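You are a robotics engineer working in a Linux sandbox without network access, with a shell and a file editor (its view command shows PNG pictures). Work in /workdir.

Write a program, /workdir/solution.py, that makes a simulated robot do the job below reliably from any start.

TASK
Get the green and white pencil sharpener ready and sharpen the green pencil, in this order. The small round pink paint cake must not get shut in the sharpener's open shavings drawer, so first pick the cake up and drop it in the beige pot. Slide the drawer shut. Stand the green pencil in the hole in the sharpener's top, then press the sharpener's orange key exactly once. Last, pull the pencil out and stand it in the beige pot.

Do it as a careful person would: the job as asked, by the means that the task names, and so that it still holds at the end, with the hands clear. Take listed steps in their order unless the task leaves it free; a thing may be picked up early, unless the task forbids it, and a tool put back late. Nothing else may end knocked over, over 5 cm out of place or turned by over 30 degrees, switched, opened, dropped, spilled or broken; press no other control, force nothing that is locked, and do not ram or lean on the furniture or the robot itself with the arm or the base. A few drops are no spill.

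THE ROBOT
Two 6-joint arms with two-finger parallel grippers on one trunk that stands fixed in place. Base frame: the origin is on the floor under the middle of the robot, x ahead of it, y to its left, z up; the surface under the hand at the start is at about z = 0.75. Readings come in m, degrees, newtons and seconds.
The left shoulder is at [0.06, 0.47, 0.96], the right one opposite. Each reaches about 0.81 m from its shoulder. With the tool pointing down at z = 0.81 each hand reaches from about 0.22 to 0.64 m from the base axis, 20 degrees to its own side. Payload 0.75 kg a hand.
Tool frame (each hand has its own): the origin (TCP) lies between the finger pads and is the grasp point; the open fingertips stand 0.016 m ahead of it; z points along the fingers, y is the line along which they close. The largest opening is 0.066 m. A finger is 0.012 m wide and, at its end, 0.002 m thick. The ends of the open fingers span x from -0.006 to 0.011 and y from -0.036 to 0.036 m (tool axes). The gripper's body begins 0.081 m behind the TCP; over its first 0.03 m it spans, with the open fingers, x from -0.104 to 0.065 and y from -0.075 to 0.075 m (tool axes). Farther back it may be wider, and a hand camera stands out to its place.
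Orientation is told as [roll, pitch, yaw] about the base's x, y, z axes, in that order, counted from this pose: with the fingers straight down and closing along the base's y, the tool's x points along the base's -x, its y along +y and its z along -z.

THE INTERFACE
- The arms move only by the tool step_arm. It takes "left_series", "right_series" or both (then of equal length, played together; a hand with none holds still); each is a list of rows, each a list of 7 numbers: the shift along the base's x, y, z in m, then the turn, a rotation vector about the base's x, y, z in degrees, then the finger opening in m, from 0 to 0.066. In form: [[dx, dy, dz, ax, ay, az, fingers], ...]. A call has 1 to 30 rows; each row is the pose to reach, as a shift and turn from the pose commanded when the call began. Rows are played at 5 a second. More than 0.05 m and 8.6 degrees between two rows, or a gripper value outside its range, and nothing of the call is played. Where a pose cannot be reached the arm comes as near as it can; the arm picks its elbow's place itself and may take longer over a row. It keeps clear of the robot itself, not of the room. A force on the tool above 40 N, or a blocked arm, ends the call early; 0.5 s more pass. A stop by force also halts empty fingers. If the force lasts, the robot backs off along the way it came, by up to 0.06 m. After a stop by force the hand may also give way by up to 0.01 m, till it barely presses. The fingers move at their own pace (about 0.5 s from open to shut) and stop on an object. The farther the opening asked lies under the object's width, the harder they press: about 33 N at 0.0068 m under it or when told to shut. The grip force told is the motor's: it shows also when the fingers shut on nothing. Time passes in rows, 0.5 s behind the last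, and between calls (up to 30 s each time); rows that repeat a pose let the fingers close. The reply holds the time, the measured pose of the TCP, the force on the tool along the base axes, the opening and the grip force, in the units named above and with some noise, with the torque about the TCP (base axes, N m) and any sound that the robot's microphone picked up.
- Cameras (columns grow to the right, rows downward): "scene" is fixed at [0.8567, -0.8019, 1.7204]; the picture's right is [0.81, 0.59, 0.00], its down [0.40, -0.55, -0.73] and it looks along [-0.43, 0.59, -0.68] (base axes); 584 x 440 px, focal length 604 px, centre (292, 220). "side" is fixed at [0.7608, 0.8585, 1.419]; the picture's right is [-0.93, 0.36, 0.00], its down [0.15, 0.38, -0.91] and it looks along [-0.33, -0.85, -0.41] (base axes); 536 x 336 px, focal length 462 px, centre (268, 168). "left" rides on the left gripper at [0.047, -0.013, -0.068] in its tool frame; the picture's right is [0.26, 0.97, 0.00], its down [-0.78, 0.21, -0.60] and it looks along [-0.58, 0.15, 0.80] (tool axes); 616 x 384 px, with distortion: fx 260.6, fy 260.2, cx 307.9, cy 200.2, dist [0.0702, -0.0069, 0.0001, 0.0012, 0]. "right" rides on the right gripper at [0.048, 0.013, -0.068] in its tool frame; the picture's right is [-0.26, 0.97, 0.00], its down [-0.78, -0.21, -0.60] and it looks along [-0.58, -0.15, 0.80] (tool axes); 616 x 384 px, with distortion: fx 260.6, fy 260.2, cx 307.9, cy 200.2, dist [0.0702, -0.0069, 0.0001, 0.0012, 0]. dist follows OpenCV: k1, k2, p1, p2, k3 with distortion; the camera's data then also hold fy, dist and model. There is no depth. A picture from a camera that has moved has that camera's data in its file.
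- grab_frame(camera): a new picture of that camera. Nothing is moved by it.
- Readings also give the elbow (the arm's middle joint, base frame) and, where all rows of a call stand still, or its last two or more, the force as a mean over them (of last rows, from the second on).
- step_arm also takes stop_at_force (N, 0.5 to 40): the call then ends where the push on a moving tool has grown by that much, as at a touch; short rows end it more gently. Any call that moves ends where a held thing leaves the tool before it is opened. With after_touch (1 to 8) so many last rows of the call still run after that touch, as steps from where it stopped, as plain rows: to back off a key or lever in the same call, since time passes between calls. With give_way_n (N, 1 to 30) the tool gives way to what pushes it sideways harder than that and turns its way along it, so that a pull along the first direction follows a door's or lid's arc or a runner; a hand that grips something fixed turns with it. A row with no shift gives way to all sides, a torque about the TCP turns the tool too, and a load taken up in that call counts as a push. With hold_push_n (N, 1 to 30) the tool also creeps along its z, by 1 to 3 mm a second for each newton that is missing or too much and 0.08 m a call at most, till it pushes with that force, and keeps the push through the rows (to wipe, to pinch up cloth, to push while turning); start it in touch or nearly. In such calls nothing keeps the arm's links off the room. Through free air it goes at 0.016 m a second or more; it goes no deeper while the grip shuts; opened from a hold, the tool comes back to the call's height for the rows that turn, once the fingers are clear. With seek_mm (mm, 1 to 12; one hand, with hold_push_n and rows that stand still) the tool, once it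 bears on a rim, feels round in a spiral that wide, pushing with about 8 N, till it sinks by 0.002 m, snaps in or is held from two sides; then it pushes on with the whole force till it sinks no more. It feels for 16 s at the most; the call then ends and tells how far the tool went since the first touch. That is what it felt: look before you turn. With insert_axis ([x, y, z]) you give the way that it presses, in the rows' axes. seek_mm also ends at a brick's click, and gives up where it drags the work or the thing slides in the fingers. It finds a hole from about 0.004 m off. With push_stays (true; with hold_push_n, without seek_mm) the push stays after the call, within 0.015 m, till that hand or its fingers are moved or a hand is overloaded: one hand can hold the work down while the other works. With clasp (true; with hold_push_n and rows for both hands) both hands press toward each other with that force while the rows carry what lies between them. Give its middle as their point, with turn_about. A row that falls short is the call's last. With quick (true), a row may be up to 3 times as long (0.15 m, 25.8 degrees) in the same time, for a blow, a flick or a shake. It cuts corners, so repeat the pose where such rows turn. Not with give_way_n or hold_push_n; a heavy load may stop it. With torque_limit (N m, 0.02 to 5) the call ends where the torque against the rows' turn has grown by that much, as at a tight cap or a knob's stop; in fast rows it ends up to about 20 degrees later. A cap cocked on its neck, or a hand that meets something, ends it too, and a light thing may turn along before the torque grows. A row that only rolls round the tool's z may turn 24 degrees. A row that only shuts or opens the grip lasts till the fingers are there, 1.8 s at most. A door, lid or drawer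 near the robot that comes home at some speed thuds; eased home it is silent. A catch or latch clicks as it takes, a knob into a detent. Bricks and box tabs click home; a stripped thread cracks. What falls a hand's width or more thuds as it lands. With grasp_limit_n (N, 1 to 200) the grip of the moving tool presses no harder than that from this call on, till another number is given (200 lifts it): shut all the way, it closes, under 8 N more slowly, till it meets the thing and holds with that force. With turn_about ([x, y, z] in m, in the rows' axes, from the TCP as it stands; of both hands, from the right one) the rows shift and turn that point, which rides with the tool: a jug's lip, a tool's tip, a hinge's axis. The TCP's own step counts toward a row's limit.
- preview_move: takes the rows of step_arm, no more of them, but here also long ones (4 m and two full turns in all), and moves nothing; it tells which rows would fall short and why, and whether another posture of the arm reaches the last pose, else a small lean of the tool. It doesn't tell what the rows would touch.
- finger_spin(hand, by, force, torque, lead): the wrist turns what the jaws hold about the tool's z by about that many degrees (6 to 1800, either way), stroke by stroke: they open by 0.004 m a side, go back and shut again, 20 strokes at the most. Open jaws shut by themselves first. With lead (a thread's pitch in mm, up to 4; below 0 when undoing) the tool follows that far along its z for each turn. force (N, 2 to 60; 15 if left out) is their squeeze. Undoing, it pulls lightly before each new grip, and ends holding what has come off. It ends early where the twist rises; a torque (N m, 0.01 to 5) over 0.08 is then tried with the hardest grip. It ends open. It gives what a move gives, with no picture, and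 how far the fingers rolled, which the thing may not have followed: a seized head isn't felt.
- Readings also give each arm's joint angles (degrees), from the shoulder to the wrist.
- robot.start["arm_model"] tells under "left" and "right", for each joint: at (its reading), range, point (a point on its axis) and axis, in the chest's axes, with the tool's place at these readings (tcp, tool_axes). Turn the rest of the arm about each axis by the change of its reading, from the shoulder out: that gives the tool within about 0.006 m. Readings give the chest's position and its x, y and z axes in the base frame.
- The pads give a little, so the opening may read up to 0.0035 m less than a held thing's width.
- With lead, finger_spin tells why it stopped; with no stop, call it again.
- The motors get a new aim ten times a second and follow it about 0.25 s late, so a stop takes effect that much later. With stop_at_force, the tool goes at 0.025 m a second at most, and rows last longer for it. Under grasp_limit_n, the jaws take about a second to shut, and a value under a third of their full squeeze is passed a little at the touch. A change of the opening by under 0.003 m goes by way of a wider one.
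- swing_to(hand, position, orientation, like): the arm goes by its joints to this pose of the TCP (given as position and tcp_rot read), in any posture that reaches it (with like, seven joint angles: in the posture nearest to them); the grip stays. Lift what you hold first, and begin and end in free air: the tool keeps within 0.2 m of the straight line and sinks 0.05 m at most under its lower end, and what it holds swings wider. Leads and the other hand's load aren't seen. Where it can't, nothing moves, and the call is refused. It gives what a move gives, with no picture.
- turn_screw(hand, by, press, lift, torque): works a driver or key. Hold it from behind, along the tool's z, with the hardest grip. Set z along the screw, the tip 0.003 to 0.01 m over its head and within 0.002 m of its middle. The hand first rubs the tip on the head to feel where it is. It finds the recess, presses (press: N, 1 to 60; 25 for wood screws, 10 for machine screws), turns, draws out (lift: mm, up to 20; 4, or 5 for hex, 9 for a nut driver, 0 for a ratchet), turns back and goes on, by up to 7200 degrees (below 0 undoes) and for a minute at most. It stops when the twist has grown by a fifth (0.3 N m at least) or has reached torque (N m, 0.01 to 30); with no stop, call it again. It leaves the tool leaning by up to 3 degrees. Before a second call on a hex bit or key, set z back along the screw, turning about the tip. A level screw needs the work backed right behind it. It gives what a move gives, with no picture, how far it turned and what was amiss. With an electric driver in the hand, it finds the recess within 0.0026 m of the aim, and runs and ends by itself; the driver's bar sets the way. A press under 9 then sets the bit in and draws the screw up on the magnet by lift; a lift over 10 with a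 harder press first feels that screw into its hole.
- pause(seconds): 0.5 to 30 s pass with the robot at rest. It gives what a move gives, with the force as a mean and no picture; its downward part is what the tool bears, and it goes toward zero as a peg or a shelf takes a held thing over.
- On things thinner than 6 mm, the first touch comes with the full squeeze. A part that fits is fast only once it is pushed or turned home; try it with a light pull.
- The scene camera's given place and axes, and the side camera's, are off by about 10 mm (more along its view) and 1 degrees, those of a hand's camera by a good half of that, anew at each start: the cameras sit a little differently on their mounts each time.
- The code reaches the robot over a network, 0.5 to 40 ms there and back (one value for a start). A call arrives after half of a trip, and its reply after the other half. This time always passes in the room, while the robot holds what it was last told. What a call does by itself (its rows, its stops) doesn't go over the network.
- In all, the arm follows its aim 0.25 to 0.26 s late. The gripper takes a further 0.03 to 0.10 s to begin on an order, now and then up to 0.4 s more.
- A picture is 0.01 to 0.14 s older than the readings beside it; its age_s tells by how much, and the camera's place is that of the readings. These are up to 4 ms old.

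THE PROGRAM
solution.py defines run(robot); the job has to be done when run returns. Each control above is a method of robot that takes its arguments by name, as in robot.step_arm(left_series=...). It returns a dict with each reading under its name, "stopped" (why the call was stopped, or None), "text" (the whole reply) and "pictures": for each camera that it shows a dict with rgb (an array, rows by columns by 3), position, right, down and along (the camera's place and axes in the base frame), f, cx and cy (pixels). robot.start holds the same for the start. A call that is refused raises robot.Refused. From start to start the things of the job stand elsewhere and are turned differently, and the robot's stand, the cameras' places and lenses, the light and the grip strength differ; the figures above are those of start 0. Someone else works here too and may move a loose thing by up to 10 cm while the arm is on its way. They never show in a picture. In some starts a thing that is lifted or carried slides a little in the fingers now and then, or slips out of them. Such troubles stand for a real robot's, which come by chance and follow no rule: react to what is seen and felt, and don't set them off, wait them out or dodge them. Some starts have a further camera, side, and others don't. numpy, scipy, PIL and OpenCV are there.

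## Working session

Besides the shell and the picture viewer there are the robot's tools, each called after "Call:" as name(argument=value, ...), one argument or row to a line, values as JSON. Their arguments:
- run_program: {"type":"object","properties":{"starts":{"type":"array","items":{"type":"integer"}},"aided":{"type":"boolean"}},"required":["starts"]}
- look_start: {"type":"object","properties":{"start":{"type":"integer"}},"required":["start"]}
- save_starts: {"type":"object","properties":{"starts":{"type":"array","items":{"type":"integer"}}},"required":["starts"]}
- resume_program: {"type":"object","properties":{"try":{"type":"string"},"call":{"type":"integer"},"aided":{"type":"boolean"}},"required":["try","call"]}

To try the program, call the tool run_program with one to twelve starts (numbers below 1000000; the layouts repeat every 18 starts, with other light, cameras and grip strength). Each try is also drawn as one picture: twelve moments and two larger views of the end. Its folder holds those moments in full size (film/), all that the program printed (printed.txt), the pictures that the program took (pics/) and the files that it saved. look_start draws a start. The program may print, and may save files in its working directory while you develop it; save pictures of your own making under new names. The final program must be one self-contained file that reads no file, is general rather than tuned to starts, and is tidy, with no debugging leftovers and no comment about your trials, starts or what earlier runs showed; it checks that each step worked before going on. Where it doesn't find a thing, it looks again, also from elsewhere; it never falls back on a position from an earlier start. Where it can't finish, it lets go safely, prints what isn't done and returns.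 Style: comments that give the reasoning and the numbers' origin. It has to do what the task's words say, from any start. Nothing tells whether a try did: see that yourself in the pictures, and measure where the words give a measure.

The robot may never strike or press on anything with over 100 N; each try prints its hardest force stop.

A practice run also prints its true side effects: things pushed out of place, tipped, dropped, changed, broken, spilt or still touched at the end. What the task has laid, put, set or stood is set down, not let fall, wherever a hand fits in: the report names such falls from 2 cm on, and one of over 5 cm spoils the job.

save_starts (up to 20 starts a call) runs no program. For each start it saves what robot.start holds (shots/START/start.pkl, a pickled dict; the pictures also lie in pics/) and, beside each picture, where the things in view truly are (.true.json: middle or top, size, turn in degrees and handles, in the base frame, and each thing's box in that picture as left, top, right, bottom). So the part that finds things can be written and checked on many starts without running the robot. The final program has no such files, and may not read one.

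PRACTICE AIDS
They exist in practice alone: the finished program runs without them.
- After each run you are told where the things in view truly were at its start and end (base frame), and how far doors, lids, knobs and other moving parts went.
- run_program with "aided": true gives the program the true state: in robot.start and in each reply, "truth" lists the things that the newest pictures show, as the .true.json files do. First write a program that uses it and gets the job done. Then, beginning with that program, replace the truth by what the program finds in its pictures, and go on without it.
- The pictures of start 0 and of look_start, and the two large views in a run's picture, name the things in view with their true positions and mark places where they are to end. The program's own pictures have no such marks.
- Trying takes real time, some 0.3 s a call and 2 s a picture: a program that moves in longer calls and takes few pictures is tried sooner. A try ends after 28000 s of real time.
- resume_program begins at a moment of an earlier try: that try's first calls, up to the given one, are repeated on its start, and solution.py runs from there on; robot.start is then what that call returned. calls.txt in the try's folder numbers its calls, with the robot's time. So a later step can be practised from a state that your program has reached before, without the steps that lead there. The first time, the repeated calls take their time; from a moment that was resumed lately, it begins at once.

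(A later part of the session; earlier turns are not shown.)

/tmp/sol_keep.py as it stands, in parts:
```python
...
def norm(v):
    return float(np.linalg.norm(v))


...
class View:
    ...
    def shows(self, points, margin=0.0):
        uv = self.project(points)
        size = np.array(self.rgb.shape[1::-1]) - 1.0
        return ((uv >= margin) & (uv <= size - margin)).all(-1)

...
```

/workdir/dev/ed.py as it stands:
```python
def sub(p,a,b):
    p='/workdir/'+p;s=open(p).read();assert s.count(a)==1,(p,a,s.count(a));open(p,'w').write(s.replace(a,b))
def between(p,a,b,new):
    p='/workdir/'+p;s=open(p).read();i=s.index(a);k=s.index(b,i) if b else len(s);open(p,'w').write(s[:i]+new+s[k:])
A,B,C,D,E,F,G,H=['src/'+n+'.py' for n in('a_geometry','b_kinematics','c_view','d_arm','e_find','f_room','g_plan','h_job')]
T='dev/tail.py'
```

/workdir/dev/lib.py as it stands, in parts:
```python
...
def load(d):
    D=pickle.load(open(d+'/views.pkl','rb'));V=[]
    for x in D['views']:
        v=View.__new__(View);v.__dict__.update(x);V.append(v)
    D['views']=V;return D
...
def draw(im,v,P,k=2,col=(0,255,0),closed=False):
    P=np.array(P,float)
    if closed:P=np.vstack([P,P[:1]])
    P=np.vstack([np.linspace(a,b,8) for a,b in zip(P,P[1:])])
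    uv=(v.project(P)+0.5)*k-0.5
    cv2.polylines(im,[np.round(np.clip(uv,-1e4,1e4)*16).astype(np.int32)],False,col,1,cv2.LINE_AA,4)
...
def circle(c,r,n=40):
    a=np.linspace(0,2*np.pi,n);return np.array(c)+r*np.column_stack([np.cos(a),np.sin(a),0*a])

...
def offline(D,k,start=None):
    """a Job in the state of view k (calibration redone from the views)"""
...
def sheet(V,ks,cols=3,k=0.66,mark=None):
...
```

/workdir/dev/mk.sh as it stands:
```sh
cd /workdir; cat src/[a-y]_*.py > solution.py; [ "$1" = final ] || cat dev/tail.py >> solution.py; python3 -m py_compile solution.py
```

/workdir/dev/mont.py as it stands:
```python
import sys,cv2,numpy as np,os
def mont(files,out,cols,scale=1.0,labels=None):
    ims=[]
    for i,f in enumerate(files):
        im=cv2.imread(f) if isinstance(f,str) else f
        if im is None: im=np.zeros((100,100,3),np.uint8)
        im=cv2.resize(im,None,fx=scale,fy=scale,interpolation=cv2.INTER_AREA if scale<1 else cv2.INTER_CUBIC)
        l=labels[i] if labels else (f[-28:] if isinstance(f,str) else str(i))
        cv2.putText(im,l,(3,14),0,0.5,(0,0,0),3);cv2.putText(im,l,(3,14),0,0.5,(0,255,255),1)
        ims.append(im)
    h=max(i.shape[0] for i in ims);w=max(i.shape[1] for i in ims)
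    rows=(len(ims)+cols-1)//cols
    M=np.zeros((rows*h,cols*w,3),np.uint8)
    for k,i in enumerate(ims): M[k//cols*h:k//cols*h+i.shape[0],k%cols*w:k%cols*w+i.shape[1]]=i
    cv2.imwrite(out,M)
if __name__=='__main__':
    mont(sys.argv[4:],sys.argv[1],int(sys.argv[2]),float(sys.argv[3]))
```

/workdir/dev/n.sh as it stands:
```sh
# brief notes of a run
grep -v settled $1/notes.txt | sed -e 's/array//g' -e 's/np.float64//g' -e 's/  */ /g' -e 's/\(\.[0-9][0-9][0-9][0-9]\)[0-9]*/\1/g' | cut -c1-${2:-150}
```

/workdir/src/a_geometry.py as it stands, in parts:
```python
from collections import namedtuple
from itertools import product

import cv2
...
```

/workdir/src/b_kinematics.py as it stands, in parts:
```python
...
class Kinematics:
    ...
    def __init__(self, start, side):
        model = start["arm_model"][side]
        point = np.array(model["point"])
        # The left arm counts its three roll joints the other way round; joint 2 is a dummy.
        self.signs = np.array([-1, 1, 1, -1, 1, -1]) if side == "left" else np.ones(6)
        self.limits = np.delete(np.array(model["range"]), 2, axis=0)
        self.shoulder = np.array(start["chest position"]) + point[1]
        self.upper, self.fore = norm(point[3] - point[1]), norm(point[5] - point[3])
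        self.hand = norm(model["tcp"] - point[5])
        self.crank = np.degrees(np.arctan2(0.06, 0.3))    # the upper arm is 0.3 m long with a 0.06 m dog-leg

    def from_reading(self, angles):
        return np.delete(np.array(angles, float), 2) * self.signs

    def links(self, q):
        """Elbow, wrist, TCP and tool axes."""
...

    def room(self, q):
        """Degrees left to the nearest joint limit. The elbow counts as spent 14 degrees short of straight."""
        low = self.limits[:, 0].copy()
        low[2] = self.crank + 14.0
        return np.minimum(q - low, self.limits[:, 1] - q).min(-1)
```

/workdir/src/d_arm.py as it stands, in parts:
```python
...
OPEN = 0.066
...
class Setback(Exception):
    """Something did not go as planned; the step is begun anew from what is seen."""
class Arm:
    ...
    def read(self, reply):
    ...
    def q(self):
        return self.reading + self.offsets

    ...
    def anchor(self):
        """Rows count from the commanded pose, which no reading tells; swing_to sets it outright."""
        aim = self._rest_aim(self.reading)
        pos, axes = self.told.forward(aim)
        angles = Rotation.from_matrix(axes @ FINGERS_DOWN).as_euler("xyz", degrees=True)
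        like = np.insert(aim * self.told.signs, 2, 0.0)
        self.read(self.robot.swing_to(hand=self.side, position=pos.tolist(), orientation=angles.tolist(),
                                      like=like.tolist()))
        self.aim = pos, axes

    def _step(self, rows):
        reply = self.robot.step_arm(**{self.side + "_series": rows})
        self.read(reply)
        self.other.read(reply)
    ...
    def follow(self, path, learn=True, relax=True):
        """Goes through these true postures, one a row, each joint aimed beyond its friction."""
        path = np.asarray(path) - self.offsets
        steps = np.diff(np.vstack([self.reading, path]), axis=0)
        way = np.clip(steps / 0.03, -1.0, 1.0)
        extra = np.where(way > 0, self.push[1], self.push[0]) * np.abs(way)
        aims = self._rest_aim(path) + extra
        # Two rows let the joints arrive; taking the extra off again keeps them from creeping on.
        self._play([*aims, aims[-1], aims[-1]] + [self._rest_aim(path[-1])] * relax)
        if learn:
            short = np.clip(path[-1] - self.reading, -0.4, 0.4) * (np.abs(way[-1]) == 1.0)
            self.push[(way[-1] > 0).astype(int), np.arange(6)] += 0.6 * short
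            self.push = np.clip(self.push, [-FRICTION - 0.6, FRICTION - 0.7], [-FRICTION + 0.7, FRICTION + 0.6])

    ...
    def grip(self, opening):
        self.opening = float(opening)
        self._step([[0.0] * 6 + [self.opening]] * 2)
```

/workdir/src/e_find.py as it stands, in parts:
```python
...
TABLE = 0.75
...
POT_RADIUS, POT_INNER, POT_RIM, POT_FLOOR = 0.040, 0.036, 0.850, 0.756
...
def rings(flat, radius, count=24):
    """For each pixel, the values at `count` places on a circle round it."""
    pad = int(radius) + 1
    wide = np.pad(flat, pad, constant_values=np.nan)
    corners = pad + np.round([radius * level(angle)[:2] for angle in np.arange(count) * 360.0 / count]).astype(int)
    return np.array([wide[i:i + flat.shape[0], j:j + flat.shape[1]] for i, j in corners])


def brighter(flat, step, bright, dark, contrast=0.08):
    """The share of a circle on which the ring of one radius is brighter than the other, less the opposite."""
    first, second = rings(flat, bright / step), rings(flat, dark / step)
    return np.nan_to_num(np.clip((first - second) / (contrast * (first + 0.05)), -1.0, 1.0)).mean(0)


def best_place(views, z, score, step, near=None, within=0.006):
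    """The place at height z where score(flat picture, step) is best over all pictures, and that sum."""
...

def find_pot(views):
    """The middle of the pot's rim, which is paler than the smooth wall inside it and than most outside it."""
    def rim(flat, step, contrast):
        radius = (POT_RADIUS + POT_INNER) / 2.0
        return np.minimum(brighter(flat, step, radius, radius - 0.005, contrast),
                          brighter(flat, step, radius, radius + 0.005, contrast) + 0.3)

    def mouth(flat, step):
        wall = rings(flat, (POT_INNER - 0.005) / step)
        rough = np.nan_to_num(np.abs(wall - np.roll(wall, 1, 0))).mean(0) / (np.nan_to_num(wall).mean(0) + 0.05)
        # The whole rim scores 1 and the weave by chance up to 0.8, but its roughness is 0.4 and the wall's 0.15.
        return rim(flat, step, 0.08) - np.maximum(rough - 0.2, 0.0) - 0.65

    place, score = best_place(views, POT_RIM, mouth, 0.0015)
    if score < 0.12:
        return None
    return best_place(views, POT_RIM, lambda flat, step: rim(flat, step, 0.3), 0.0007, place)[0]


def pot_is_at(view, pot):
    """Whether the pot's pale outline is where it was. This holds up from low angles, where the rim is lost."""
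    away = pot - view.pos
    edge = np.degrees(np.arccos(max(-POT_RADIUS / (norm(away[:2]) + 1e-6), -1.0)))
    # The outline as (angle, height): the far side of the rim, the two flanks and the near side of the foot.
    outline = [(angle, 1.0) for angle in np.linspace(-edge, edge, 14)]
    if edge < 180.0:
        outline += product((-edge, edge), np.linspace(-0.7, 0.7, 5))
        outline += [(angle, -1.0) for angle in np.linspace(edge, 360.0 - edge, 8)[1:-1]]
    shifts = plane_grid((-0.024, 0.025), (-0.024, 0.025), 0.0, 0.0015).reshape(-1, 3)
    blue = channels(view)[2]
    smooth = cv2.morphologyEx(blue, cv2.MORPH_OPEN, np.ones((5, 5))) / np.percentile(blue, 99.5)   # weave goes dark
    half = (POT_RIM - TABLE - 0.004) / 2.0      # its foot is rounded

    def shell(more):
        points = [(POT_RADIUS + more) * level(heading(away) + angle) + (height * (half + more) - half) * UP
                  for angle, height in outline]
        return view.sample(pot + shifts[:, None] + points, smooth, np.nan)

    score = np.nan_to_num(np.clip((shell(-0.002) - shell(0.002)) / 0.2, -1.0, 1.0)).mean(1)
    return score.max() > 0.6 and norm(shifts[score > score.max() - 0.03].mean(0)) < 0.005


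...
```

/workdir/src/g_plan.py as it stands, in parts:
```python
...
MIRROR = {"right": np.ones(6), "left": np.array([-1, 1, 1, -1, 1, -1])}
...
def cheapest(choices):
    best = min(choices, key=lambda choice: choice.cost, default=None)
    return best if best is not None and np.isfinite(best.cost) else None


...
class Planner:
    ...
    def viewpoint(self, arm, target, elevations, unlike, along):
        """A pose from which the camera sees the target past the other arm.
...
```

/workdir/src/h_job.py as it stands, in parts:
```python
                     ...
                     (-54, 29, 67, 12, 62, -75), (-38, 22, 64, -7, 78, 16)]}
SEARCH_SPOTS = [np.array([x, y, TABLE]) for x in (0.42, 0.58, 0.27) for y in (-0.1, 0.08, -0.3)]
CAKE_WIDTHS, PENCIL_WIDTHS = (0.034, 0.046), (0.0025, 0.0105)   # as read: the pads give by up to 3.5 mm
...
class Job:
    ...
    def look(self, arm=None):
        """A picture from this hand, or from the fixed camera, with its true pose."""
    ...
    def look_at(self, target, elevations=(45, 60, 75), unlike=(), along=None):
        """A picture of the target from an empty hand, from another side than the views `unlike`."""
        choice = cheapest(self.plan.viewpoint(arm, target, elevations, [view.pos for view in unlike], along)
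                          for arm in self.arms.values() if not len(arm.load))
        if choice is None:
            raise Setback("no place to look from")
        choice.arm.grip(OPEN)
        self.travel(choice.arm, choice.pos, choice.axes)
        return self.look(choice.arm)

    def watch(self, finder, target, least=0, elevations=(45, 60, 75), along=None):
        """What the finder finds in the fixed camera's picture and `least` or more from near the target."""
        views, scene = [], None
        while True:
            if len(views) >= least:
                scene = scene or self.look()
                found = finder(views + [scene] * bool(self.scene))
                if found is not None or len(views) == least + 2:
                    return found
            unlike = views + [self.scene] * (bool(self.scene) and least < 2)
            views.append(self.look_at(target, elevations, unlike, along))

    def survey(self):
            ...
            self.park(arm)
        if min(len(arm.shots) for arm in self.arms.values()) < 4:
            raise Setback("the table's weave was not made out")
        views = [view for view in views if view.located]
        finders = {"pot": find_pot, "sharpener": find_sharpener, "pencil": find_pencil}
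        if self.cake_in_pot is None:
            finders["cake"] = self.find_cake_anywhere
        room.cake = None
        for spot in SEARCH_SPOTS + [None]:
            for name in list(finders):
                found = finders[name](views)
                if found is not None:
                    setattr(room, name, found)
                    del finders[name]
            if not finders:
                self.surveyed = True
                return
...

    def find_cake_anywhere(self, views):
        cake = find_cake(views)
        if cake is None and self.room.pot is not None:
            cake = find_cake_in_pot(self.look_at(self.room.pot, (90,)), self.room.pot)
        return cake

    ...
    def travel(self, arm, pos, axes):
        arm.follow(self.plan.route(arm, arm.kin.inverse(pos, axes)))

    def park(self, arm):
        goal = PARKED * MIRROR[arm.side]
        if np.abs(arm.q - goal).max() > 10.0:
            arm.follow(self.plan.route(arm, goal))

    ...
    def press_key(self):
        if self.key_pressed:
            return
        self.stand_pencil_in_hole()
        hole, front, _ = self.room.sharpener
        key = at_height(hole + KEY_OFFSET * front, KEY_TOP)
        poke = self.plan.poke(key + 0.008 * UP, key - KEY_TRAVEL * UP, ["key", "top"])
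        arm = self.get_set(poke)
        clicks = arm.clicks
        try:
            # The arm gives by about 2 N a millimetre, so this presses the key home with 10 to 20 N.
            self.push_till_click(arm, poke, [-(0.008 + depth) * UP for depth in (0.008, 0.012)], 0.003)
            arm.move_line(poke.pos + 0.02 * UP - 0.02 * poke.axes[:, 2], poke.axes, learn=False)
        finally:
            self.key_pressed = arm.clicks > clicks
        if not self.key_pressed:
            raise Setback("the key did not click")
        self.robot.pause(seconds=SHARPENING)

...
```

View /tmp/a.png

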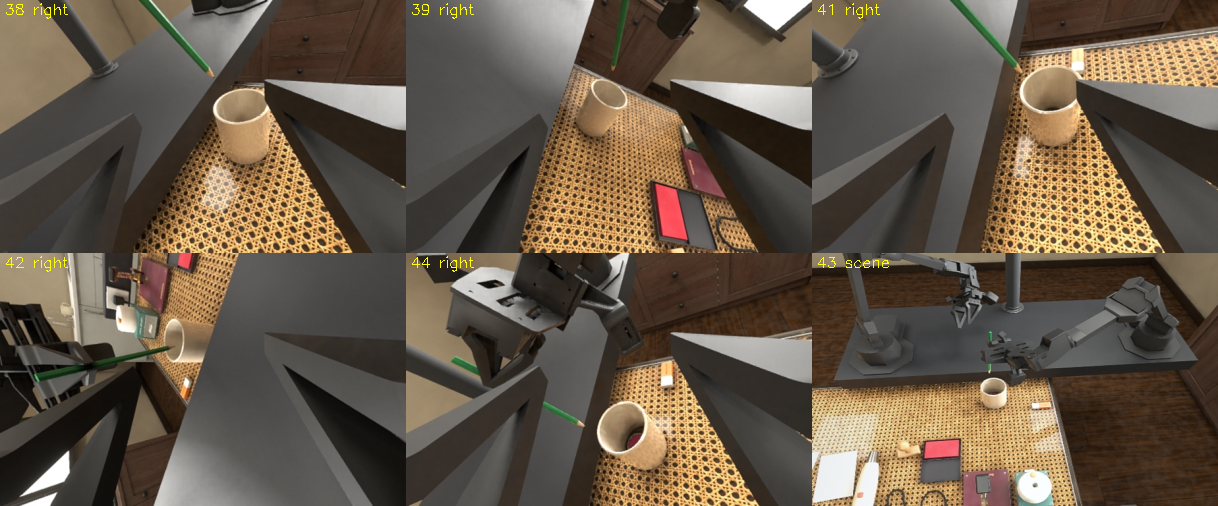

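```bash
cd /workdir && awk '{print substr($0,1,260)}' runs/017_start49/calls.txt | grep -n " 39[0-9]\.\| 40[0-9]\.\| 41[0-4]\." | head -20; head -c 600 runs/017_start49/calls.txt; python3 - <<'E'
exec(open('/workdir/dev/lib.py').read())
D=load('runs/017_start49');V=D['views']
print(D['start']['text'][:300]);print(D['start']['arm_model']['right']['range'])
j=offline(D,41);a=j.arms['right']
q0=V[41].q['right'];goal=q0+np.array([122.87,-0.8,7.77,-144.38,17.23,-36.6]);print(goal,a.kin.links(goal)[:3],a.room(goal));print(a.kin.links(V[42].q['right'])[:3])
E
```

```text
180:180 390.8 s step_arm
181:181 397.1 s step_arm
182:182 397.2 s grab_frame
183:183 397.4 s grab_frame
184:184 398.9 s step_arm
185:185 405.4 s step_arm
186:186 410.9 s step_arm
187:187 411.0 s grab_frame
188:188 414.0 s step_arm
189:189 414.9 s step_arm
1 1.0 s step_arm
2 2.0 s step_arm
3 2.9 s swing_to
4 6.7 s step_arm
5 7.6 s step_arm
6 8.3 s swing_to
7 9.3 s swing_to
8 13.4 s step_arm
9 14.4 s step_arm
10 15.2 s swing_to
11 15.2 s grab_frame
12 18.7 s step_arm
13 18.8 s grab_frame
14 24.6 s step_arm
15 24.6 s grab_frame
16 29.3 s step_arm
17 29.4 s grab_frame
18 36.0 s step_arm
19 40.1 s step_arm
20 40.1 s grab_frame
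21 44.4 s step_arm
22 44.4 s grab_frame
23 49.8 s step_arm
24 49.9 s grab_frame
25 54.3 s step_arm
26 59.0 s step_arm
27 59.0 s grab_frame
28 64.5 s step_arm
29 64.5 s grab_frame
30 68.9 s step_arm
31 68.9 s grab_frame
32 75.4time: 0.0
left_position: [0.2768, 0.0869, 1.0564]
left_tcp_rot: [0.7, 0.4, 0.0]
left_force: [-0.2, -1.1, 1.8]
left_moment: [0.05, 0.01, -0.01]
left_grip_width: 0.0661
left_grasp_force: 0.1
left_joint angles: [60.5, 16.9, 0.0, 68.1, 0.0, 95.8, 60.4]
left_elbow: [0.1308, 0.3462, 1.2296]
right_position
[[-175.0, 175.0], [-104.0, 70.0], [0.0, 0.0], [2.0, 178.0], [-175.0, 175.0], [-105.0, 126.0], [-175.0, 175.0]]
[139.3219  -3.7305 148.7338 -69.4242  88.6682   7.6843] (array([ 0.0356, -0.4383,  1.263 ]), array([-0.0948, -0.3261,  1.0172]), array([ 0.0687, -0.22  ,  0.9731])) 28.80066498304106
(array([-0.0046, -0.3571,  1.2372]), array([-0.1404, -0.1508,  1.0668]), array([ 0.0294, -0.1687,  0.9629]))
```

```bash
cd /workdir && cat > dev/t29.py <<'E'
exec(open('/workdir/dev/lib.py').read())
Q=[]
for d in sorted(glob.glob('runs/01[3-9]_*')):
    if not os.path.exists(d+'/views.pkl'):continue
    D=load(d)
    for v in D['views']:
        for s in v.q:Q.append(v.q[s]*MIRROR[s])
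Q=np.unique(np.round(Q),axis=0);print(np.percentile(Q,[0,1,5,50,95,99,100],axis=0).round())
E
python3 dev/t29.py; cat runs/01[3-9]_*/moves.txt | python3 -c "
import sys,re,numpy as np
E=[np.abs(np.array(re.findall(r'\[([^\]]*)\]',l)[1].split(),float)).max() for l in sys.stdin]
print(np.sort(E)[-14:],len(E))"
```

```text
[[ -24.  -28.   23. -104.  -69. -172.]
 [   6.  -22.   34.  -88.  -64. -134.]
 [  15.  -11.   46.  -77.  -49. -123.]
 [  47.   29.   78.   11.   65.   47.]
 [ 100.   52.  131.   81.  101.  134.]
 [ 113.   58.  157.   88.  115.  151.]
 [ 123.   64.  162.   89.  120.  167.]]
[ 8.74 10.3  10.6  11.02 15.95 16.39 18.27 22.02 22.82 25.25 37.84 40.11
 42.96 52.21] 1531
```

```bash
cd /workdir && python3 - <<'E'
exec(open('/workdir/dev/lib.py').read())
import re
for d in sorted(glob.glob('runs/01[3-9]_*')):
    if not os.path.exists(d+'/views.pkl'):continue
    D=load(d)
    for l in open(d+'/moves.txt'):
        g=[np.array(x.replace(',',' ').split(),float) for x in re.findall(r'\[([^\]]*)\]',l)[:2]]
        if np.abs(g[1]).max()>3:
            t=float(l.split()[0]);side={'l':'left','r':'right'}[l.split()[1]];vs=[v for v in D['views'] if abs(v.t-t)<0.7]
            print(d[5:],' '.join(l.split()[:3]),'want',g[0].round().astype(int),'err',g[1].round().astype(int),'goal',(vs[0].q[side]-g[1]).round().astype(int) if vs else '')
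E
```

```text
014_start10 384 l n20 want [-9  2  0  0  0 80] err [ 0 -7  0  0  0  1] goal [-118   42   75   71   97  100]
014_start10 399 l n54 want [  91  -34   58 -149  -29  -69] err [  0  -8  -8  10   3 -25] goal [-27   0 134 -78  68  32]
014_start10 432 l n9 want [-13  36 -34   8   7 -33] err [  0  -3  -9   5   8 -18] goal [-39  28  92 -59  78 -26]
014_start10 446 l n16 want [ 27 -46  21  54  11  32] err [ -1   4 -16   3  13  -8] goal 
014_start3 848 l n68 want [-18  23 -50 137 129 215] err [ 1 -8  1 -4 -3 -5] goal [-114   45   63   79   83  114]
014_start3 860 l n15 want [  1  -7  32  11  -6 -93] err [ 0 -7  2  3 -2 -9] goal [-112   30   95   85   74   16]
014_start3 874 l n50 want [  73   20  -23 -165   15  -29] err [  0  -3  -7   5   5 -22] goal [-39  43  74 -77  87 -22]
014_start3 892 l n67 want [-75   8  -2 152  -9 153] err [  0 -10   1  -4  -3  -5] goal [-114   48   65   79   82  110]
014_start3 899 l n20 want [  43  -33   72  -64 -119   27] err [-13   5 -29 -39  52  40] goal [-70   4 138  12 -40 132]
014_start3 914 l n44 want [  71  -30   -5   28   85 -184] err [-40 -24  16  14 -14 -32] goal 
014_start3 1075 l n68 want [-18  23 -50 137 129 215] err [ 0 -8  1 -5 -3 -7] goal [-114   45   63   79   83  114]
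014_start3 1086 l n15 want [  1  -6  30  11  -6 -91] err [  0  -7   3   3  -3 -11] goal [-112   30   94   85   74   16]
014_start3 1100 l n51 want [  73   19  -23 -166   15  -27] err [  0  -3  -7   5   4 -23] goal [-39  43  74 -77  87 -22]
014_start3 1118 l n67 want [-75   9  -4 151  -9 155] err [  0 -11   2  -4  -4  -7] goal [-114   48   64   79   82  110]
014_start3 1162 l n44 want [ 102  -59   38  -75   18 -115] err [ -3   4 -16   5  13 -15] goal 
015_start38 136 l n3 want [ 0  2 -7  0  5  0] err [ 0  0 -4  0  2  0] goal 
017_start49 397 r n52 want [ 123   -1    8 -144   17  -37] err [-16  17 -38  27  10   7] goal [139  -4 149 -69  89   8]
017_start49 411 r n44 want [-103   22  -41   94   19   42] err [  3 -22  43  28 -38  14] goal [ 20  35  70  52 118  56]
```

```bash
cd /workdir && python3 - <<'E'
exec(open('/workdir/dev/ed.py').read())
between(B,'    def room(self, q):',None,'''    def room(self, q):
        """Degrees left to the nearest end of a joint's useful range."""
        return np.minimum(q - self.limits[:, 0], self.limits[:, 1] - q).min(-1)
''')
sub(B,'''with a 0.06 m dog-leg
''','''with a 0.06 m dog-leg
        # Behind the shoulders are the robot's own posts, which the arm would dodge in its own way.
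        self.limits[0] = -97.0, 97.0
        # The elbow is used neither nearly straight nor so folded that the hand is at the arm's own foot.
        self.limits[2] = self.crank + 14.0, 165.0
''')
sub(D,'''        self.read(self.robot.swing_to(hand=self.side, position=pos.tolist(), orientation=angles.tolist(),
                                      like=like.tolist()))
        self.aim = pos, axes
''','''        self.aim = pos, axes
        with suppress(self.robot.Refused):      # then this aim is still the best guess
            self.read(self.robot.swing_to(hand=self.side, position=pos.tolist(), orientation=angles.tolist(),
                                          like=like.tolist()))
''')
sub(A,'from collections import namedtuple\n','from collections import namedtuple\nfrom contextlib import suppress\n')
sub(D,'''        if learn:
''','''        if np.abs(path[-1] - self.reading).max() > 6.0:     # friction and a firm push explain half of this
            self.aim = None
            raise Setback("the %s arm did not get where it was sent" % self.side)
        if learn:
''')
sub(H,'for depth in (0.008, 0.012)]','for depth in (0.011, 0.015)]')
sub(H,'''            # The arm gives by about 2 N a millimetre, so this presses the key home with 10 to 20 N.
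''','''            # The arm gives a millimetre for about 1.5 N, so this presses the key home with 10 to 20 N.
''')
E
sh dev/mk.sh; python3 dev/plan1.py 2>&1 | grep -c NONE
```

```text
0
```

Call:
run_program(
  starts=[50,51,52,53,67],
)

```text
start 50: the program ran to its end; ended at 418 s after 200 calls; force stops 0; side effects: none; picture: runs/018_start50/film.png
truly, at the start (base frame, m): rose paint cake middle [0.458, -0.109, 0.756], turned 145.0 degrees; brush pot middle [0.289, -0.072, 0.8], turned 74.0 degrees; shavings drawer middle [0.54, -0.022, 0.772], slid to 0.054 (shut 0.0, open 0.055); coloured pencil middle [0.405, 0.06, 0.753], turned 137.0 degrees; sharpener hole top [0.614, -0.02, 0.823], turned -89.0 degrees; sharpener key middle [0.586, -0.021, 0.867], slid to -0.0 (shut 0.0, open 0.003); ink pad middle [0.449, -0.265, 0.756], turned -90.0 degrees; eraser middle [0.3, 0.05, 0.756], turned -90.0 degrees; rubber stamp middle [0.45, -0.36, 0.789], turned -78.0 degrees; ink pad lid middle [0.521, -0.265, 0.753], turned to 180.0 degrees (shut 0.0, open 180.0); embosser lever middle [0.649, -0.14, 0.846], turned to -24.0 degrees (shut -24.0, open 1.0); electric pencil sharpener middle [0.614, -0.02, 0.808], turned -89.0 degrees; dryer switch middle [0.59, -0.45, 0.805], slid to 0.0 (shut 0.0, open 0.01); craft dryer middle [0.555, -0.45, 0.776], turned 180.0 degrees; card embosser middle [0.65, -0.14, 0.775], turned -90.0 degrees
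truly, at the end (base frame, m): rose paint cake middle [0.29, -0.071, 0.762], turned 165.0 degrees; brush pot middle [0.289, -0.072, 0.8], turned 74.0 degrees; shavings drawer middle [0.594, -0.021, 0.772], slid to 0.0 (shut 0.0, open 0.055); coloured pencil middle [0.28, -0.061, 0.826], turned -44.0 degrees; sharpener hole top [0.614, -0.02, 0.823], turned -89.0 degrees; sharpener key middle [0.586, -0.021, 0.867], slid to -0.0 (shut 0.0, open 0.003); rubber stamp middle [0.45, -0.36, 0.789], turned -78.0 degrees; ink pad middle [0.449, -0.265, 0.756], turned -90.0 degrees; dryer switch middle [0.59, -0.45, 0.805], slid to 0.0 (shut 0.0, open 0.01); craft dryer middle [0.555, -0.45, 0.776], turned 180.0 degrees; blank watercolour card middle [0.51, -0.553, 0.75], turned -83.0 degrees; ink pad lid middle [0.521, -0.265, 0.753], turned to 180.0 degrees (shut 0.0, open 180.0)
truly, parts that move: shavings drawer slides from 0 (shut) to 55 (open) mm: 54 at the start, -0 to 54 on the way, 0 at the end; sharpener key slides from 0 (shut) to 3 (open) mm: -0 at the start, -0 to 3 on the way, -0 at the end; ink pad lid turns from 0 (shut) to 180 (open) degrees: 180 at the start, 180 to 180 on the way, 180 at the end; embosser lever turns from -24 (shut) to 1 (open) degrees: -24 at the start, -24 to -24 on the way, -24 at the end; dryer switch slides from 0 (shut) to 10 (open) mm: 0 at the start, 0 to 0 on the way, 0 at the end
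done

start 51: the program ran to its end; ended at 530 s after 245 calls; force stops 0; side effects: none; picture: runs/018_start51/film.png
truly, at the start (base frame, m): rose paint cake middle [0.449, 0.067, 0.756], turned -2.0 degrees; brush pot middle [0.3, -0.213, 0.8], turned 80.0 degrees; shavings drawer middle [0.54, -0.022, 0.772], slid to 0.054 (shut 0.0, open 0.055); coloured pencil middle [0.392, -0.062, 0.753], turned 141.0 degrees; sharpener hole top [0.614, -0.02, 0.823], turned -89.0 degrees; sharpener key middle [0.586, -0.021, 0.867], slid to -0.0 (shut 0.0, open 0.003); eraser middle [0.3, 0.05, 0.756], turned -90.0 degrees; ink pad middle [0.449, -0.265, 0.756], turned -90.0 degrees; rubber stamp middle [0.45, -0.36, 0.789], turned -78.0 degrees; ink pad lid middle [0.521, -0.265, 0.753], turned to 180.0 degrees (shut 0.0, open 180.0); electric pencil sharpener middle [0.614, -0.02, 0.808], turned -89.0 degrees; embosser lever middle [0.649, -0.14, 0.846], turned to -24.0 degrees (shut -24.0, open 1.0); card embosser middle [0.65, -0.14, 0.775], turned -90.0 degrees
truly, at the end (base frame, m): rose paint cake middle [0.3, -0.216, 0.762], turned -4.0 degrees; brush pot middle [0.3, -0.213, 0.8], turned 80.0 degrees; shavings drawer middle [0.594, -0.021, 0.772], slid to 0.0 (shut 0.0, open 0.055); coloured pencil middle [0.3, -0.227, 0.826], turned 89.0 degrees; sharpener hole top [0.614, -0.02, 0.823], turned -89.0 degrees; sharpener key middle [0.586, -0.021, 0.867], slid to -0.0 (shut 0.0, open 0.003); rubber stamp middle [0.45, -0.36, 0.789], turned -78.0 degrees; ink pad middle [0.449, -0.265, 0.756], turned -90.0 degrees; dryer switch middle [0.59, -0.45, 0.805], slid to 0.0 (shut 0.0, open 0.01); craft dryer middle [0.555, -0.45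, 0.776], turned 180.0 degrees; blank watercolour card middle [0.51, -0.553, 0.75], turned -83.0 degrees; ink pad lid middle [0.521, -0.265, 0.753], turned to 180.0 degrees (shut 0.0, open 180.0)
truly, parts that move: shavings drawer slides from 0 (shut) to 55 (open) mm: 54 at the start, -0 to 54 on the way, 0 at the end; sharpener key slides from 0 (shut) to 3 (open) mm: -0 at the start, -0 to 3 on the way, -0 at the end; ink pad lid turns from 0 (shut) to 180 (open) degrees: 180 at the start, 180 to 180 on the way, 180 at the end; embosser lever turns from -24 (shut) to 1 (open) degrees: -24 at the start, -24 to -24 on the way, -24 at the end; dryer switch slides from 0 (shut) to 10 (open) mm: 0 at the start, 0 to 0 on the way, 0 at the end
setback: it is no longer where it was
done

start 52: the program ran to its end; ended at 401 s after 194 calls; force stops 0; side effects: none; picture: runs/018_start52/film.png
truly, at the start (base frame, m): rose paint cake middle [0.467, 0.012, 0.756], turned -27.0 degrees; brush pot middle [0.241, -0.08, 0.8], turned -151.0 degrees; shavings drawer middle [0.54, -0.022, 0.772], slid to 0.054 (shut 0.0, open 0.055); coloured pencil middle [0.369, -0.157, 0.753], turned -103.0 degrees; sharpener hole top [0.614, -0.02, 0.823], turned -89.0 degrees; sharpener key middle [0.586, -0.021, 0.867], slid to -0.0 (shut 0.0, open 0.003); eraser middle [0.3, 0.05, 0.756], turned -90.0 degrees; ink pad middle [0.449, -0.265, 0.756], turned -90.0 degrees; electric pencil sharpener middle [0.614, -0.02, 0.808], turned -89.0 degrees; rubber stamp middle [0.45, -0.36, 0.789], turned -78.0 degrees; ink pad lid middle [0.521, -0.265, 0.753], turned to 180.0 degrees (shut 0.0, open 180.0); embosser lever middle [0.649, -0.14, 0.846], turned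 to -24.0 degrees (shut -24.0, open 1.0)
truly, at the end (base frame, m): rose paint cake middle [0.23, -0.077, 0.762], turned -40.0 degrees; brush pot middle [0.241, -0.08, 0.8], turned -151.0 degrees; shavings drawer middle [0.594, -0.021, 0.772], slid to 0.0 (shut 0.0, open 0.055); coloured pencil middle [0.234, -0.068, 0.826], turned -47.0 degrees; sharpener hole top [0.614, -0.02, 0.823], turned -89.0 degrees; sharpener key middle [0.586, -0.021, 0.867], slid to -0.0 (shut 0.0, open 0.003); rubber stamp middle [0.45, -0.36, 0.789], turned -78.0 degrees; ink pad middle [0.449, -0.265, 0.756], turned -90.0 degrees; dryer switch middle [0.59, -0.45, 0.805], slid to 0.0 (shut 0.0, open 0.01); craft dryer middle [0.555, -0.45, 0.776], turned 180.0 degrees; blank watercolour card middle [0.51, -0.553, 0.75], turned -83.0 degrees; ink pad lid middle [0.521, -0.265, 0.753], turned to 180.0 degrees (shut 0.0, open 180.0)
truly, parts that move: shavings drawer slides from 0 (shut) to 55 (open) mm: 54 at the start, -0 to 54 on the way, 0 at the end; sharpener key slides from 0 (shut) to 3 (open) mm: -0 at the start, -0 to 3 on the way, -0 at the end; ink pad lid turns from 0 (shut) to 180 (open) degrees: 180 at the start, 180 to 180 on the way, 180 at the end; embosser lever turns from -24 (shut) to 1 (open) degrees: -24 at the start, -24 to -24 on the way, -24 at the end; dryer switch slides from 0 (shut) to 10 (open) mm: 0 at the start, 0 to 0 on the way, 0 at the end
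done

start 53: the program ran to its end; ended at 717 s after 299 calls; force stops 0; side effects: none; picture: runs/018_start53/film.png
truly, at the start (base frame, m): rose paint cake middle [0.485, 0.086, 0.756], turned 69.0 degrees; brush pot middle [0.259, -0.208, 0.8], turned -107.0 degrees; shavings drawer middle [0.54, -0.022, 0.772], slid to 0.054 (shut 0.0, open 0.055); coloured pencil middle [0.403, 0.011, 0.753], turned 124.0 degrees; sharpener hole top [0.614, -0.02, 0.823], turned -89.0 degrees; sharpener key middle [0.586, -0.021, 0.867], slid to -0.0 (shut 0.0, open 0.003); eraser middle [0.3, 0.05, 0.756], turned -90.0 degrees; ink pad middle [0.449, -0.265, 0.756], turned -90.0 degrees; rubber stamp middle [0.45, -0.36, 0.789], turned -78.0 degrees; ink pad lid middle [0.521, -0.265, 0.753], turned to 180.0 degrees (shut 0.0, open 180.0); embosser lever middle [0.649, -0.14, 0.846], turned to -24.0 degrees (shut -24.0, open 1.0); electric pencil sharpener middle [0.614, -0.02, 0.808], turned -89.0 degrees
truly, at the end (base frame, m): rose paint cake middle [0.313, -0.174, 0.762], turned -15.0 degrees; brush pot middle [0.305, -0.171, 0.8], turned -105.0 degrees; shavings drawer middle [0.594, -0.021, 0.772], slid to 0.0 (shut 0.0, open 0.055); coloured pencil middle [0.314, -0.16, 0.826], turned -133.0 degrees; sharpener hole top [0.614, -0.02, 0.823], turned -89.0 degrees; sharpener key middle [0.586, -0.021, 0.867], slid to -0.0 (shut 0.0, open 0.003); rubber stamp middle [0.45, -0.36, 0.789], turned -78.0 degrees; ink pad middle [0.449, -0.265, 0.756], turned -90.0 degrees; dryer switch middle [0.59, -0.45, 0.805], slid to 0.0 (shut 0.0, open 0.01); craft dryer middle [0.555, -0.45, 0.776], turned 180.0 degrees; blank watercolour card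 middle [0.51, -0.553, 0.75], turned -83.0 degrees; ink pad lid middle [0.521, -0.265, 0.753], turned to 180.0 degrees (shut 0.0, open 180.0)
truly, parts that move: shavings drawer slides from 0 (shut) to 55 (open) mm: 54 at the start, -0 to 54 on the way, 0 at the end; sharpener key slides from 0 (shut) to 3 (open) mm: -0 at the start, -0 to 3 on the way, -0 at the end; ink pad lid turns from 0 (shut) to 180 (open) degrees: 180 at the start, 180 to 180 on the way, 180 at the end; embosser lever turns from -24 (shut) to 1 (open) degrees: -24 at the start, -24 to -24 on the way, -24 at the end; dryer switch slides from 0 (shut) to 10 (open) mm: 0 at the start, 0 to 0 on the way, 0 at the end
setback: not found: pot
setback: no place to look from
done

start 67: the program ran to its end; ended at 394 s after 190 calls; force stops 0; side effects: none; picture: runs/018_start67/film.png
truly, at the start (base frame, m): rose paint cake middle [0.47, -0.056, 0.756], turned -167.0 degrees; brush pot middle [0.259, -0.101, 0.8], turned 26.0 degrees; shavings drawer middle [0.54, -0.021, 0.772], slid to 0.0541 (shut 0.0, open 0.055); coloured pencil middle [0.441, 0.023, 0.753], turned 147.0 degrees; sharpener hole top [0.613, -0.02, 0.823], turned -89.0 degrees; sharpener key middle [0.585, -0.02, 0.867], slid to -0.0 (shut 0.0, open 0.003); ink pad middle [0.449, -0.265, 0.756], turned -90.0 degrees; rubber stamp middle [0.45, -0.36, 0.789], turned -78.0 degrees; ink pad lid middle [0.521, -0.265, 0.753], turned to 180.0 degrees (shut 0.0, open 180.0); eraser middle [0.3, 0.05, 0.756], turned -90.0 degrees; embosser lever middle [0.649, -0.14, 0.846], turned to -24.0 degrees (shut -24.0, open 1.0); electric pencil sharpener middle [0.613, -0.02, 0.808], turned -89.0 degrees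; dryer switch middle [0.59, -0.45, 0.805], slid to 0.0 (shut 0.0, open 0.01); craft dryer middle [0.555, -0.45, 0.776], turned 180.0 degrees; card embosser middle [0.65, -0.14, 0.775], turned -90.0 degrees
truly, at the end (base frame, m): rose paint cake middle [0.26, -0.101, 0.762], turned -159.0 degrees; brush pot middle [0.259, -0.101, 0.8], turned 26.0 degrees; shavings drawer middle [0.594, -0.02, 0.772], slid to 0.0 (shut 0.0, open 0.055); coloured pencil middle [0.25, -0.112, 0.826], turned 53.0 degrees; sharpener hole top [0.613, -0.02, 0.823], turned -89.0 degrees; sharpener key middle [0.585, -0.02, 0.867], slid to -0.0 (shut 0.0, open 0.003); rubber stamp middle [0.45, -0.36, 0.789], turned -78.0 degrees; ink pad middle [0.449, -0.265, 0.756], turned -90.0 degrees; dryer switch middle [0.59, -0.45, 0.805], slid to 0.0 (shut 0.0, open 0.01); craft dryer middle [0.555, -0.45, 0.776], turned 180.0 degrees; blank watercolour card middle [0.51, -0.553, 0.75], turned -83.0 degrees; ink pad lid middle [0.521, -0.265, 0.753], turned to 180.0 degrees (shut 0.0, open 180.0)
truly, parts that move: shavings drawer slides from 0 (shut) to 55 (open) mm: 54.1 at the start, -0 to 54.1 on the way, 0 at the end; sharpener key slides from 0 (shut) to 3 (open) mm: -0 at the start, -0 to 3 on the way, -0 at the end; ink pad lid turns from 0 (shut) to 180 (open) degrees: 180 at the start, 180 to 180 on the way, 180 at the end; embosser lever turns from -24 (shut) to 1 (open) degrees: -24 at the start, -24 to -24 on the way, -24 at the end; dryer switch slides from 0 (shut) to 10 (open) mm: 0 at the start, 0 to 0 on the way, 0 at the end
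done
```

```bash
cd /workdir && sh dev/n.sh runs/018_start53 170 | head -32; echo; sh dev/n.sh runs/018_start51 230 | grep -B3 -A2 SETBACK; sh dev/n.sh runs/018_start51 330 | grep survey
```

```text
195 v21 SETBACK not found: pot
282 v33 survey cake [0.4928 0.087 0.7607] pot [ 0.3131 -0.1684 0.85 ] Sharpener(hole=([ 0.6214, -0.0195, 0.866 ]), front=([-0.9996, -0.0277, 0. ]), drawer=(0.0555)) Penci
282 v33 >> drop_cake
292 v33 approach ('l c3.1 t7 h40', ([0.4916, 0.0859, 0.7674]))
298 v34 unlocated left
309 v34 took [ 0.6 -1.2 1.1] w 39.6
312 v34 approach ('l c2.6 t45 h-40', ([ 0.3047, -0.1631, 0.8698]))
318 v35 pot True [ 0.3131 -0.1684 0.85 ]
326 v35 SETBACK no place to look from
425 v48 survey cake [ 0.3206 -0.1729 0.768 ] pot [ 0.3138 -0.1684 0.85 ] Sharpener(hole=([ 0.6215, -0.0196, 0.866 ]), front=([-0.9996, -0.0278, 0. ]), drawer=(0.0560)) Pe
425 v48 >> drop_cake
428 v49 >> shut_drawer
430 v49 approach ('r c1.2 t29 h19', ([ 0.4746, -0.0212, 0.7801]))
448 v51 SOUND {'heard': 'click'}
462 v53 sharpener Sharpener(hole=([ 0.6213, -0.0191, 0.866 ]), front=([-0.9994, -0.0343, 0. ]), drawer=(2.7755e-17))
462 v53 >> stand_pencil_in_hole
464 v53 approach ('r c0.5 t9 h124', ([ 0.4304, -0.0165, 0.7651]))
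481 v54 took [1.5 0.8 2.2] w 6.5
481 v54 held [113.3 -1.9 33.7] [-0.9847 0.0008 -0.174 ] tip [0.3643 0.0803 0.7534] hole [ 0.6213 -0.0191 0.866 ]
483 v54 approach ('r c0.3 t79 h52', ([ 0.6117, -0.0287, 0.9405]))
503 v57 held [116. 0.2 37.2] [-0.9799 0.0008 -0.1996] tip [ 0.6213 -0.0168 0.9043] hole [ 0.6207 -0.019 0.866 ]
520 v60 held [113.6 1.1 38.1] [-0.9768 0.0003 -0.214 ] tip [ 0.6198 -0.0179 0.8786] hole [ 0.6204 -0.0189 0.866 ]
536 v62 standing Pencil(tip=([ 0.6182, -0.0145, 0.8238]), along=([0.0269, 0.0153, 0.9995]))
536 v62 >> press_key
536 v62 >> stand_pencil_in_hole
538 v62 approach ('r c2.0 t40 h29', ([ 0.5875, -0.0227, 0.8961]))
550 v63 unlocated right
565 v64 SOUND {'heard': 'click'}
567 v64 >> stand_pencil_in_pot
586 v67 standing Pencil(tip=([ 0.621 , -0.019 , 0.8262]), along=([ 0.0185, -0.044 , 0.9989]))
589 v67 approach ('r c0.5 t79 h15', ([ 0.6178, -0.0263, 0.9571]))
609 v68 took [-0.3 0.3 0.3] w 5.8

87 v12 survey cake [0.4537 0.0788 0.761 ] pot [ 0.3048 -0.1999 0.85 ] Sharpener(hole=([ 0.6176, -0.008 , 0.866 ]), front=([-0.9995, -0.0317, 0. ]), drawer=(0.0550)) Pencil(tip=([0.3326, 0.0027, 0.7537]), along=([ 0.7722, -0.6354, 
87 v12 >> drop_cake
98 v12 approach ('r c2.8 t29 h50', ([0.4499, 0.0742, 0.7679]))
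106 v13 SETBACK it is no longer where it was
188 v25 survey cake [0.3713 0.0471 0.7612] pot [ 0.3049 -0.1999 0.85 ] Sharpener(hole=([ 0.6177, -0.0084, 0.866 ]), front=([-0.9996, -0.0266, 0. ]), drawer=(0.0550)) Pencil(tip=([0.333 , 0.0024, 0.7539]), along=([ 0.7722, -0.6354,
188 v25 >> drop_cake
87 v12 survey cake [0.4537 0.0788 0.761 ] pot [ 0.3048 -0.1999 0.85 ] Sharpener(hole=([ 0.6176, -0.008 , 0.866 ]), front=([-0.9995, -0.0317, 0. ]), drawer=(0.0550)) Pencil(tip=([0.3326, 0.0027, 0.7537]), along=([ 0.7722, -0.6354, -0.0002]))
188 v25 survey cake [0.3713 0.0471 0.7612] pot [ 0.3049 -0.1999 0.85 ] Sharpener(hole=([ 0.6177, -0.0084, 0.866 ]), front=([-0.9996, -0.0266, 0. ]), drawer=(0.0550)) Pencil(tip=([0.333 , 0.0024, 0.7539]), along=([ 0.7722, -0.6354, -0.0016]))
```

```bash
cd /workdir && cat > dev/t30.py <<'E'
exec(open('/workdir/dev/lib.py').read())
D=load('runs/018_start53');V=D['views']
p0=np.array([0.267,-0.206,0.85]);p1=np.array([0.3131,-0.1684,0.85])
def rim(flat, step, contrast):
    radius = (POT_RADIUS + POT_INNER) / 2.0
    return np.minimum(brighter(flat, step, radius, radius - 0.005, contrast),brighter(flat, step, radius, radius + 0.005, contrast) + 0.3)
def mouth(flat, step):
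    wall = rings(flat, (POT_INNER - 0.005) / step)
    rough = np.nan_to_num(np.abs(wall - np.roll(wall, 1, 0))).mean(0) / (np.nan_to_num(wall).mean(0) + 0.05)
    return rim(flat, step, 0.08) - np.maximum(rough - 0.2, 0.0) - 0.3
for k in range(33):
    v=V[k];print(k,v.cam[0],v.located*1,[round(float(best_place([v],POT_RIM,mouth,0.0015,p)[1])+0.3,2) for p in(p0,p1)],[int(v.shows(p,10)) for p in (p0,p1)],end=' | ')
def mark(im,v):
    draw(im,v,circle(p0,0.045),1,(0,0,255));draw(im,v,circle(p1,0.045),1,(0,255,0))
sheet(V,[0,1,2,4,5,11,18,19,20],cols=3,mark=mark)
E
python3 dev/t30.py
```

```text
0 s 1 [0.72, 0.3] [1, 1] | 1 r 1 [0.62, 0.3] [1, 1] | 2 r 1 [0.58, 0.3] [1, 1] | 3 r 1 [0.47, 0.3] [1, 1] | 4 r 1 [0.3, 0.3] [1, 1] | 5 r 1 [0.3, 0.3] [0, 0] | 6 r 1 [0.3, 0.3] [0, 0] | 7 l 1 [0.46, 0.3] [0, 1] | 8 l 1 [0.68, 0.32] [1, 1] | 9 l 1 [0.55, 0.3] [1, 1] | 10 l 1 [0.3, 0.3] [0, 0] | 11 l 1 [0.3, 0.3] [0, 0] | 12 r 1 [0.3, 0.3] [0, 0] | 13 r 1 [0.3, 0.3] [0, 0] | 14 r 1 [0.3, 0.3] [0, 0] | 15 r 1 [0.3, 0.3] [0, 0] | 16 r 1 [0.3, 0.3] [0, 0] | 17 r 1 [0.3, 0.3] [0, 0] | 18 r 1 [0.3, 0.55] [1, 1] | 19 r 1 [0.3, 0.3] [0, 0] | 20 r 1 [0.3, 0.3] [0, 0] | 21 s 1 [0.3, 0.87] [1, 1] | 22 r 1 [0.3, 1.0] [1, 1] | 23 r 1 [0.3, 1.0] [0, 1] | 24 r 1 [0.3, 1.0] [1, 1] | 25 r 1 [0.3, 0.33] [1, 1] | 26 r 1 [0.3, 0.3] [0, 0] | 27 r 1 [0.3, 0.3] [0, 0] | 28 l 1 [0.3, 0.52] [1, 1] | 29 l 1 [0.3, 0.49] [1, 1] | 30 l 1 [0.3, 0.85] [1, 1] | 31 l 1 [0.3, 0.3] [0, 0] | 32 l 1 [0.3, 0.4] [0, 0] | 
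```

View /tmp/a.png

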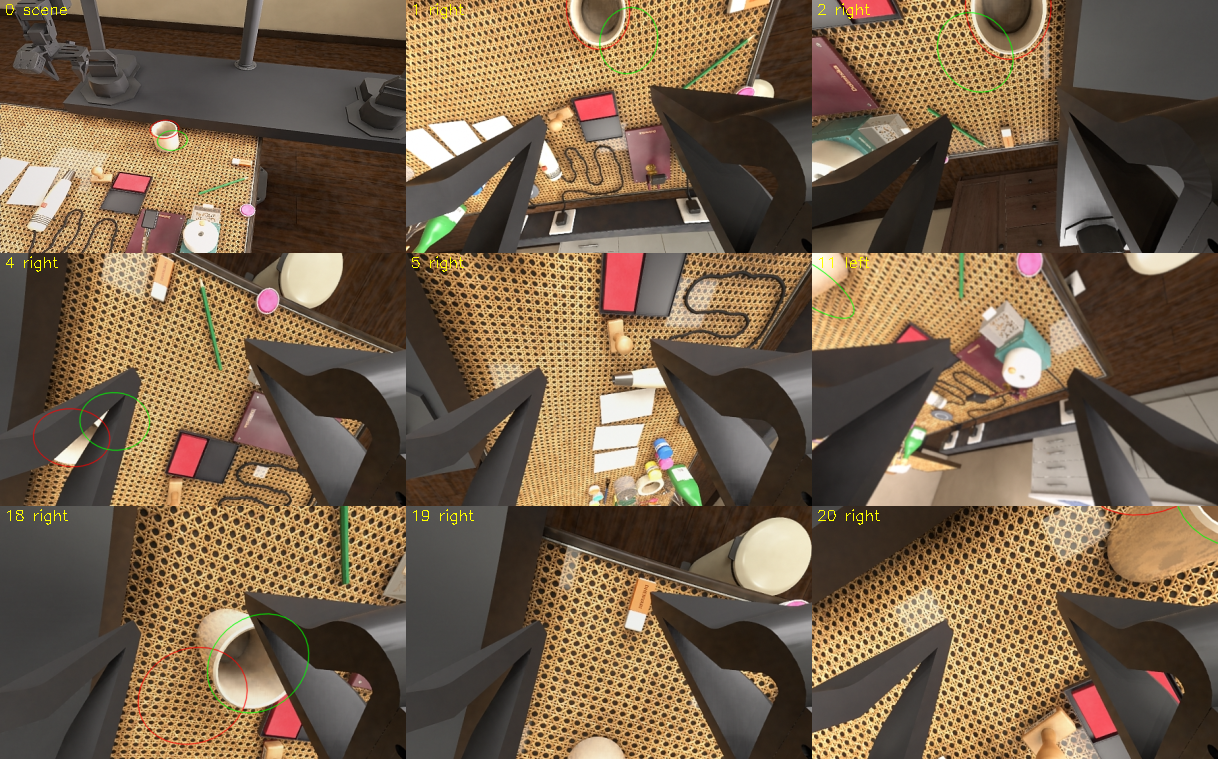

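```bash
cd /workdir && python3 - <<'E'
exec(open('/workdir/dev/ed.py').read())
between(E,'def find_pot(views):','def pot_is_at','''def rim_score(flat, step, contrast=0.3):
    """The pot's rim is paler than the wall inside it and than most of what is outside it."""
    radius = (POT_RADIUS + POT_INNER) / 2.0
    return np.minimum(brighter(flat, step, radius, radius - 0.005, contrast),
                      brighter(flat, step, radius, radius + 0.005, contrast) + 0.3)


def likeliest_pot(views, least):
    """The place most like the pot's mouth in the pictures that score over `least` there, and by how much."""
    def mouth(flat, step):
        wall = rings(flat, (POT_INNER - 0.005) / step)
        rough = np.nan_to_num(np.abs(wall - np.roll(wall, 1, 0))).mean(0) / (np.nan_to_num(wall).mean(0) + 0.05)
        # The whole rim scores 1 and the weave by chance up to 0.8, but its roughness is 0.4 and the wall's 0.15.
        return rim_score(flat, step, 0.08) - np.maximum(rough - 0.2, 0.0) - least

    return best_place(views, POT_RIM, mouth, 0.0015)


def find_pot(views):
    """The middle of the pot's rim, if a picture shows nearly all of it."""
    place, score = likeliest_pot(views, 0.65)
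    return best_place(views, POT_RIM, rim_score, 0.0007, place)[0] if score > 0.12 else None


''')
between(H,'        choice = cheapest(self.plan.viewpoint','    def watch','''        free = [arm for arm in self.arms.values() if not len(arm.load)]
        eyes = [view.pos for view in unlike]
        for _ in range(2):
            choice = cheapest(self.plan.viewpoint(arm, target, elevations, eyes, along) for arm in free)
            if choice is not None:
                choice.arm.grip(OPEN)
                self.travel(choice.arm, choice.pos, choice.axes)
                return self.look(choice.arm)
            for arm in free:        # one hand may be in the other's way
                self.park(arm)
        raise Setback("no place to look from")

''')
between(H,'        for spot in SEARCH_SPOTS + [None]:','    def find_cake_anywhere','''        for looks, spot in enumerate(SEARCH_SPOTS + [None]):
            for name in list(finders):
                found = finders[name](views)
                if found is not None:
                    setattr(room, name, found)
                    del finders[name]
            if not finders:
                self.surveyed = True
                return
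            if spot is None:
                raise Setback("not found: " + ", ".join(finders))
            if "pot" in finders and looks < 2:      # parts of its rim tell where to look for the whole
                spot = likeliest_pot(views, 0.35)[0]
            views.append(self.look_at(spot, (60, 75)))

''')
sub(H,'''SEARCH_SPOTS = [np.array([x, y, TABLE]) for x in (0.42, 0.58, 0.27) for y in (-0.1, 0.08, -0.3)]''',
'''SEARCH_SPOTS = [np.array([x, y, TABLE + 0.04]) for x in (0.42, 0.58, 0.27) for y in (-0.1, 0.08, -0.3)]''')
E
sh dev/mk.sh; python3 - <<'E'
exec(open('/workdir/dev/lib.py').read())
for d in sorted(glob.glob('runs/01[5-9]_*')):
    V=load(d)['views'][:12];p=find_pot(V);g,s=likeliest_pot(V,0.35)
    print(d[5:],None if p is None else round(norm(p-g),3),round(float(s),2),round(float(likeliest_pot(V,0.65)[1]),2),end=' | ')
E
```

```text
015_start36 0.001 1.17 0.3 | 015_start37 0.001 1.87 0.69 | 015_start38 0.001 2.29 0.79 | 015_start40 0.001 3.03 1.21 | 016_start41 0.001 3.87 1.89 | 017_start42 0.0 1.45 0.47 | 017_start44 0.001 3.6 1.47 | 017_start45 0.001 2.74 1.12 | 017_start47 0.001 2.57 0.85 | 017_start49 0.001 3.67 1.69 | 018_start50 0.0 3.53 1.36 | 018_start51 0.001 2.64 0.99 | 018_start52 0.001 4.02 1.95 | 018_start53 None 1.33 0.06 | 018_start67 0.0 2.67 0.91 | 
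```

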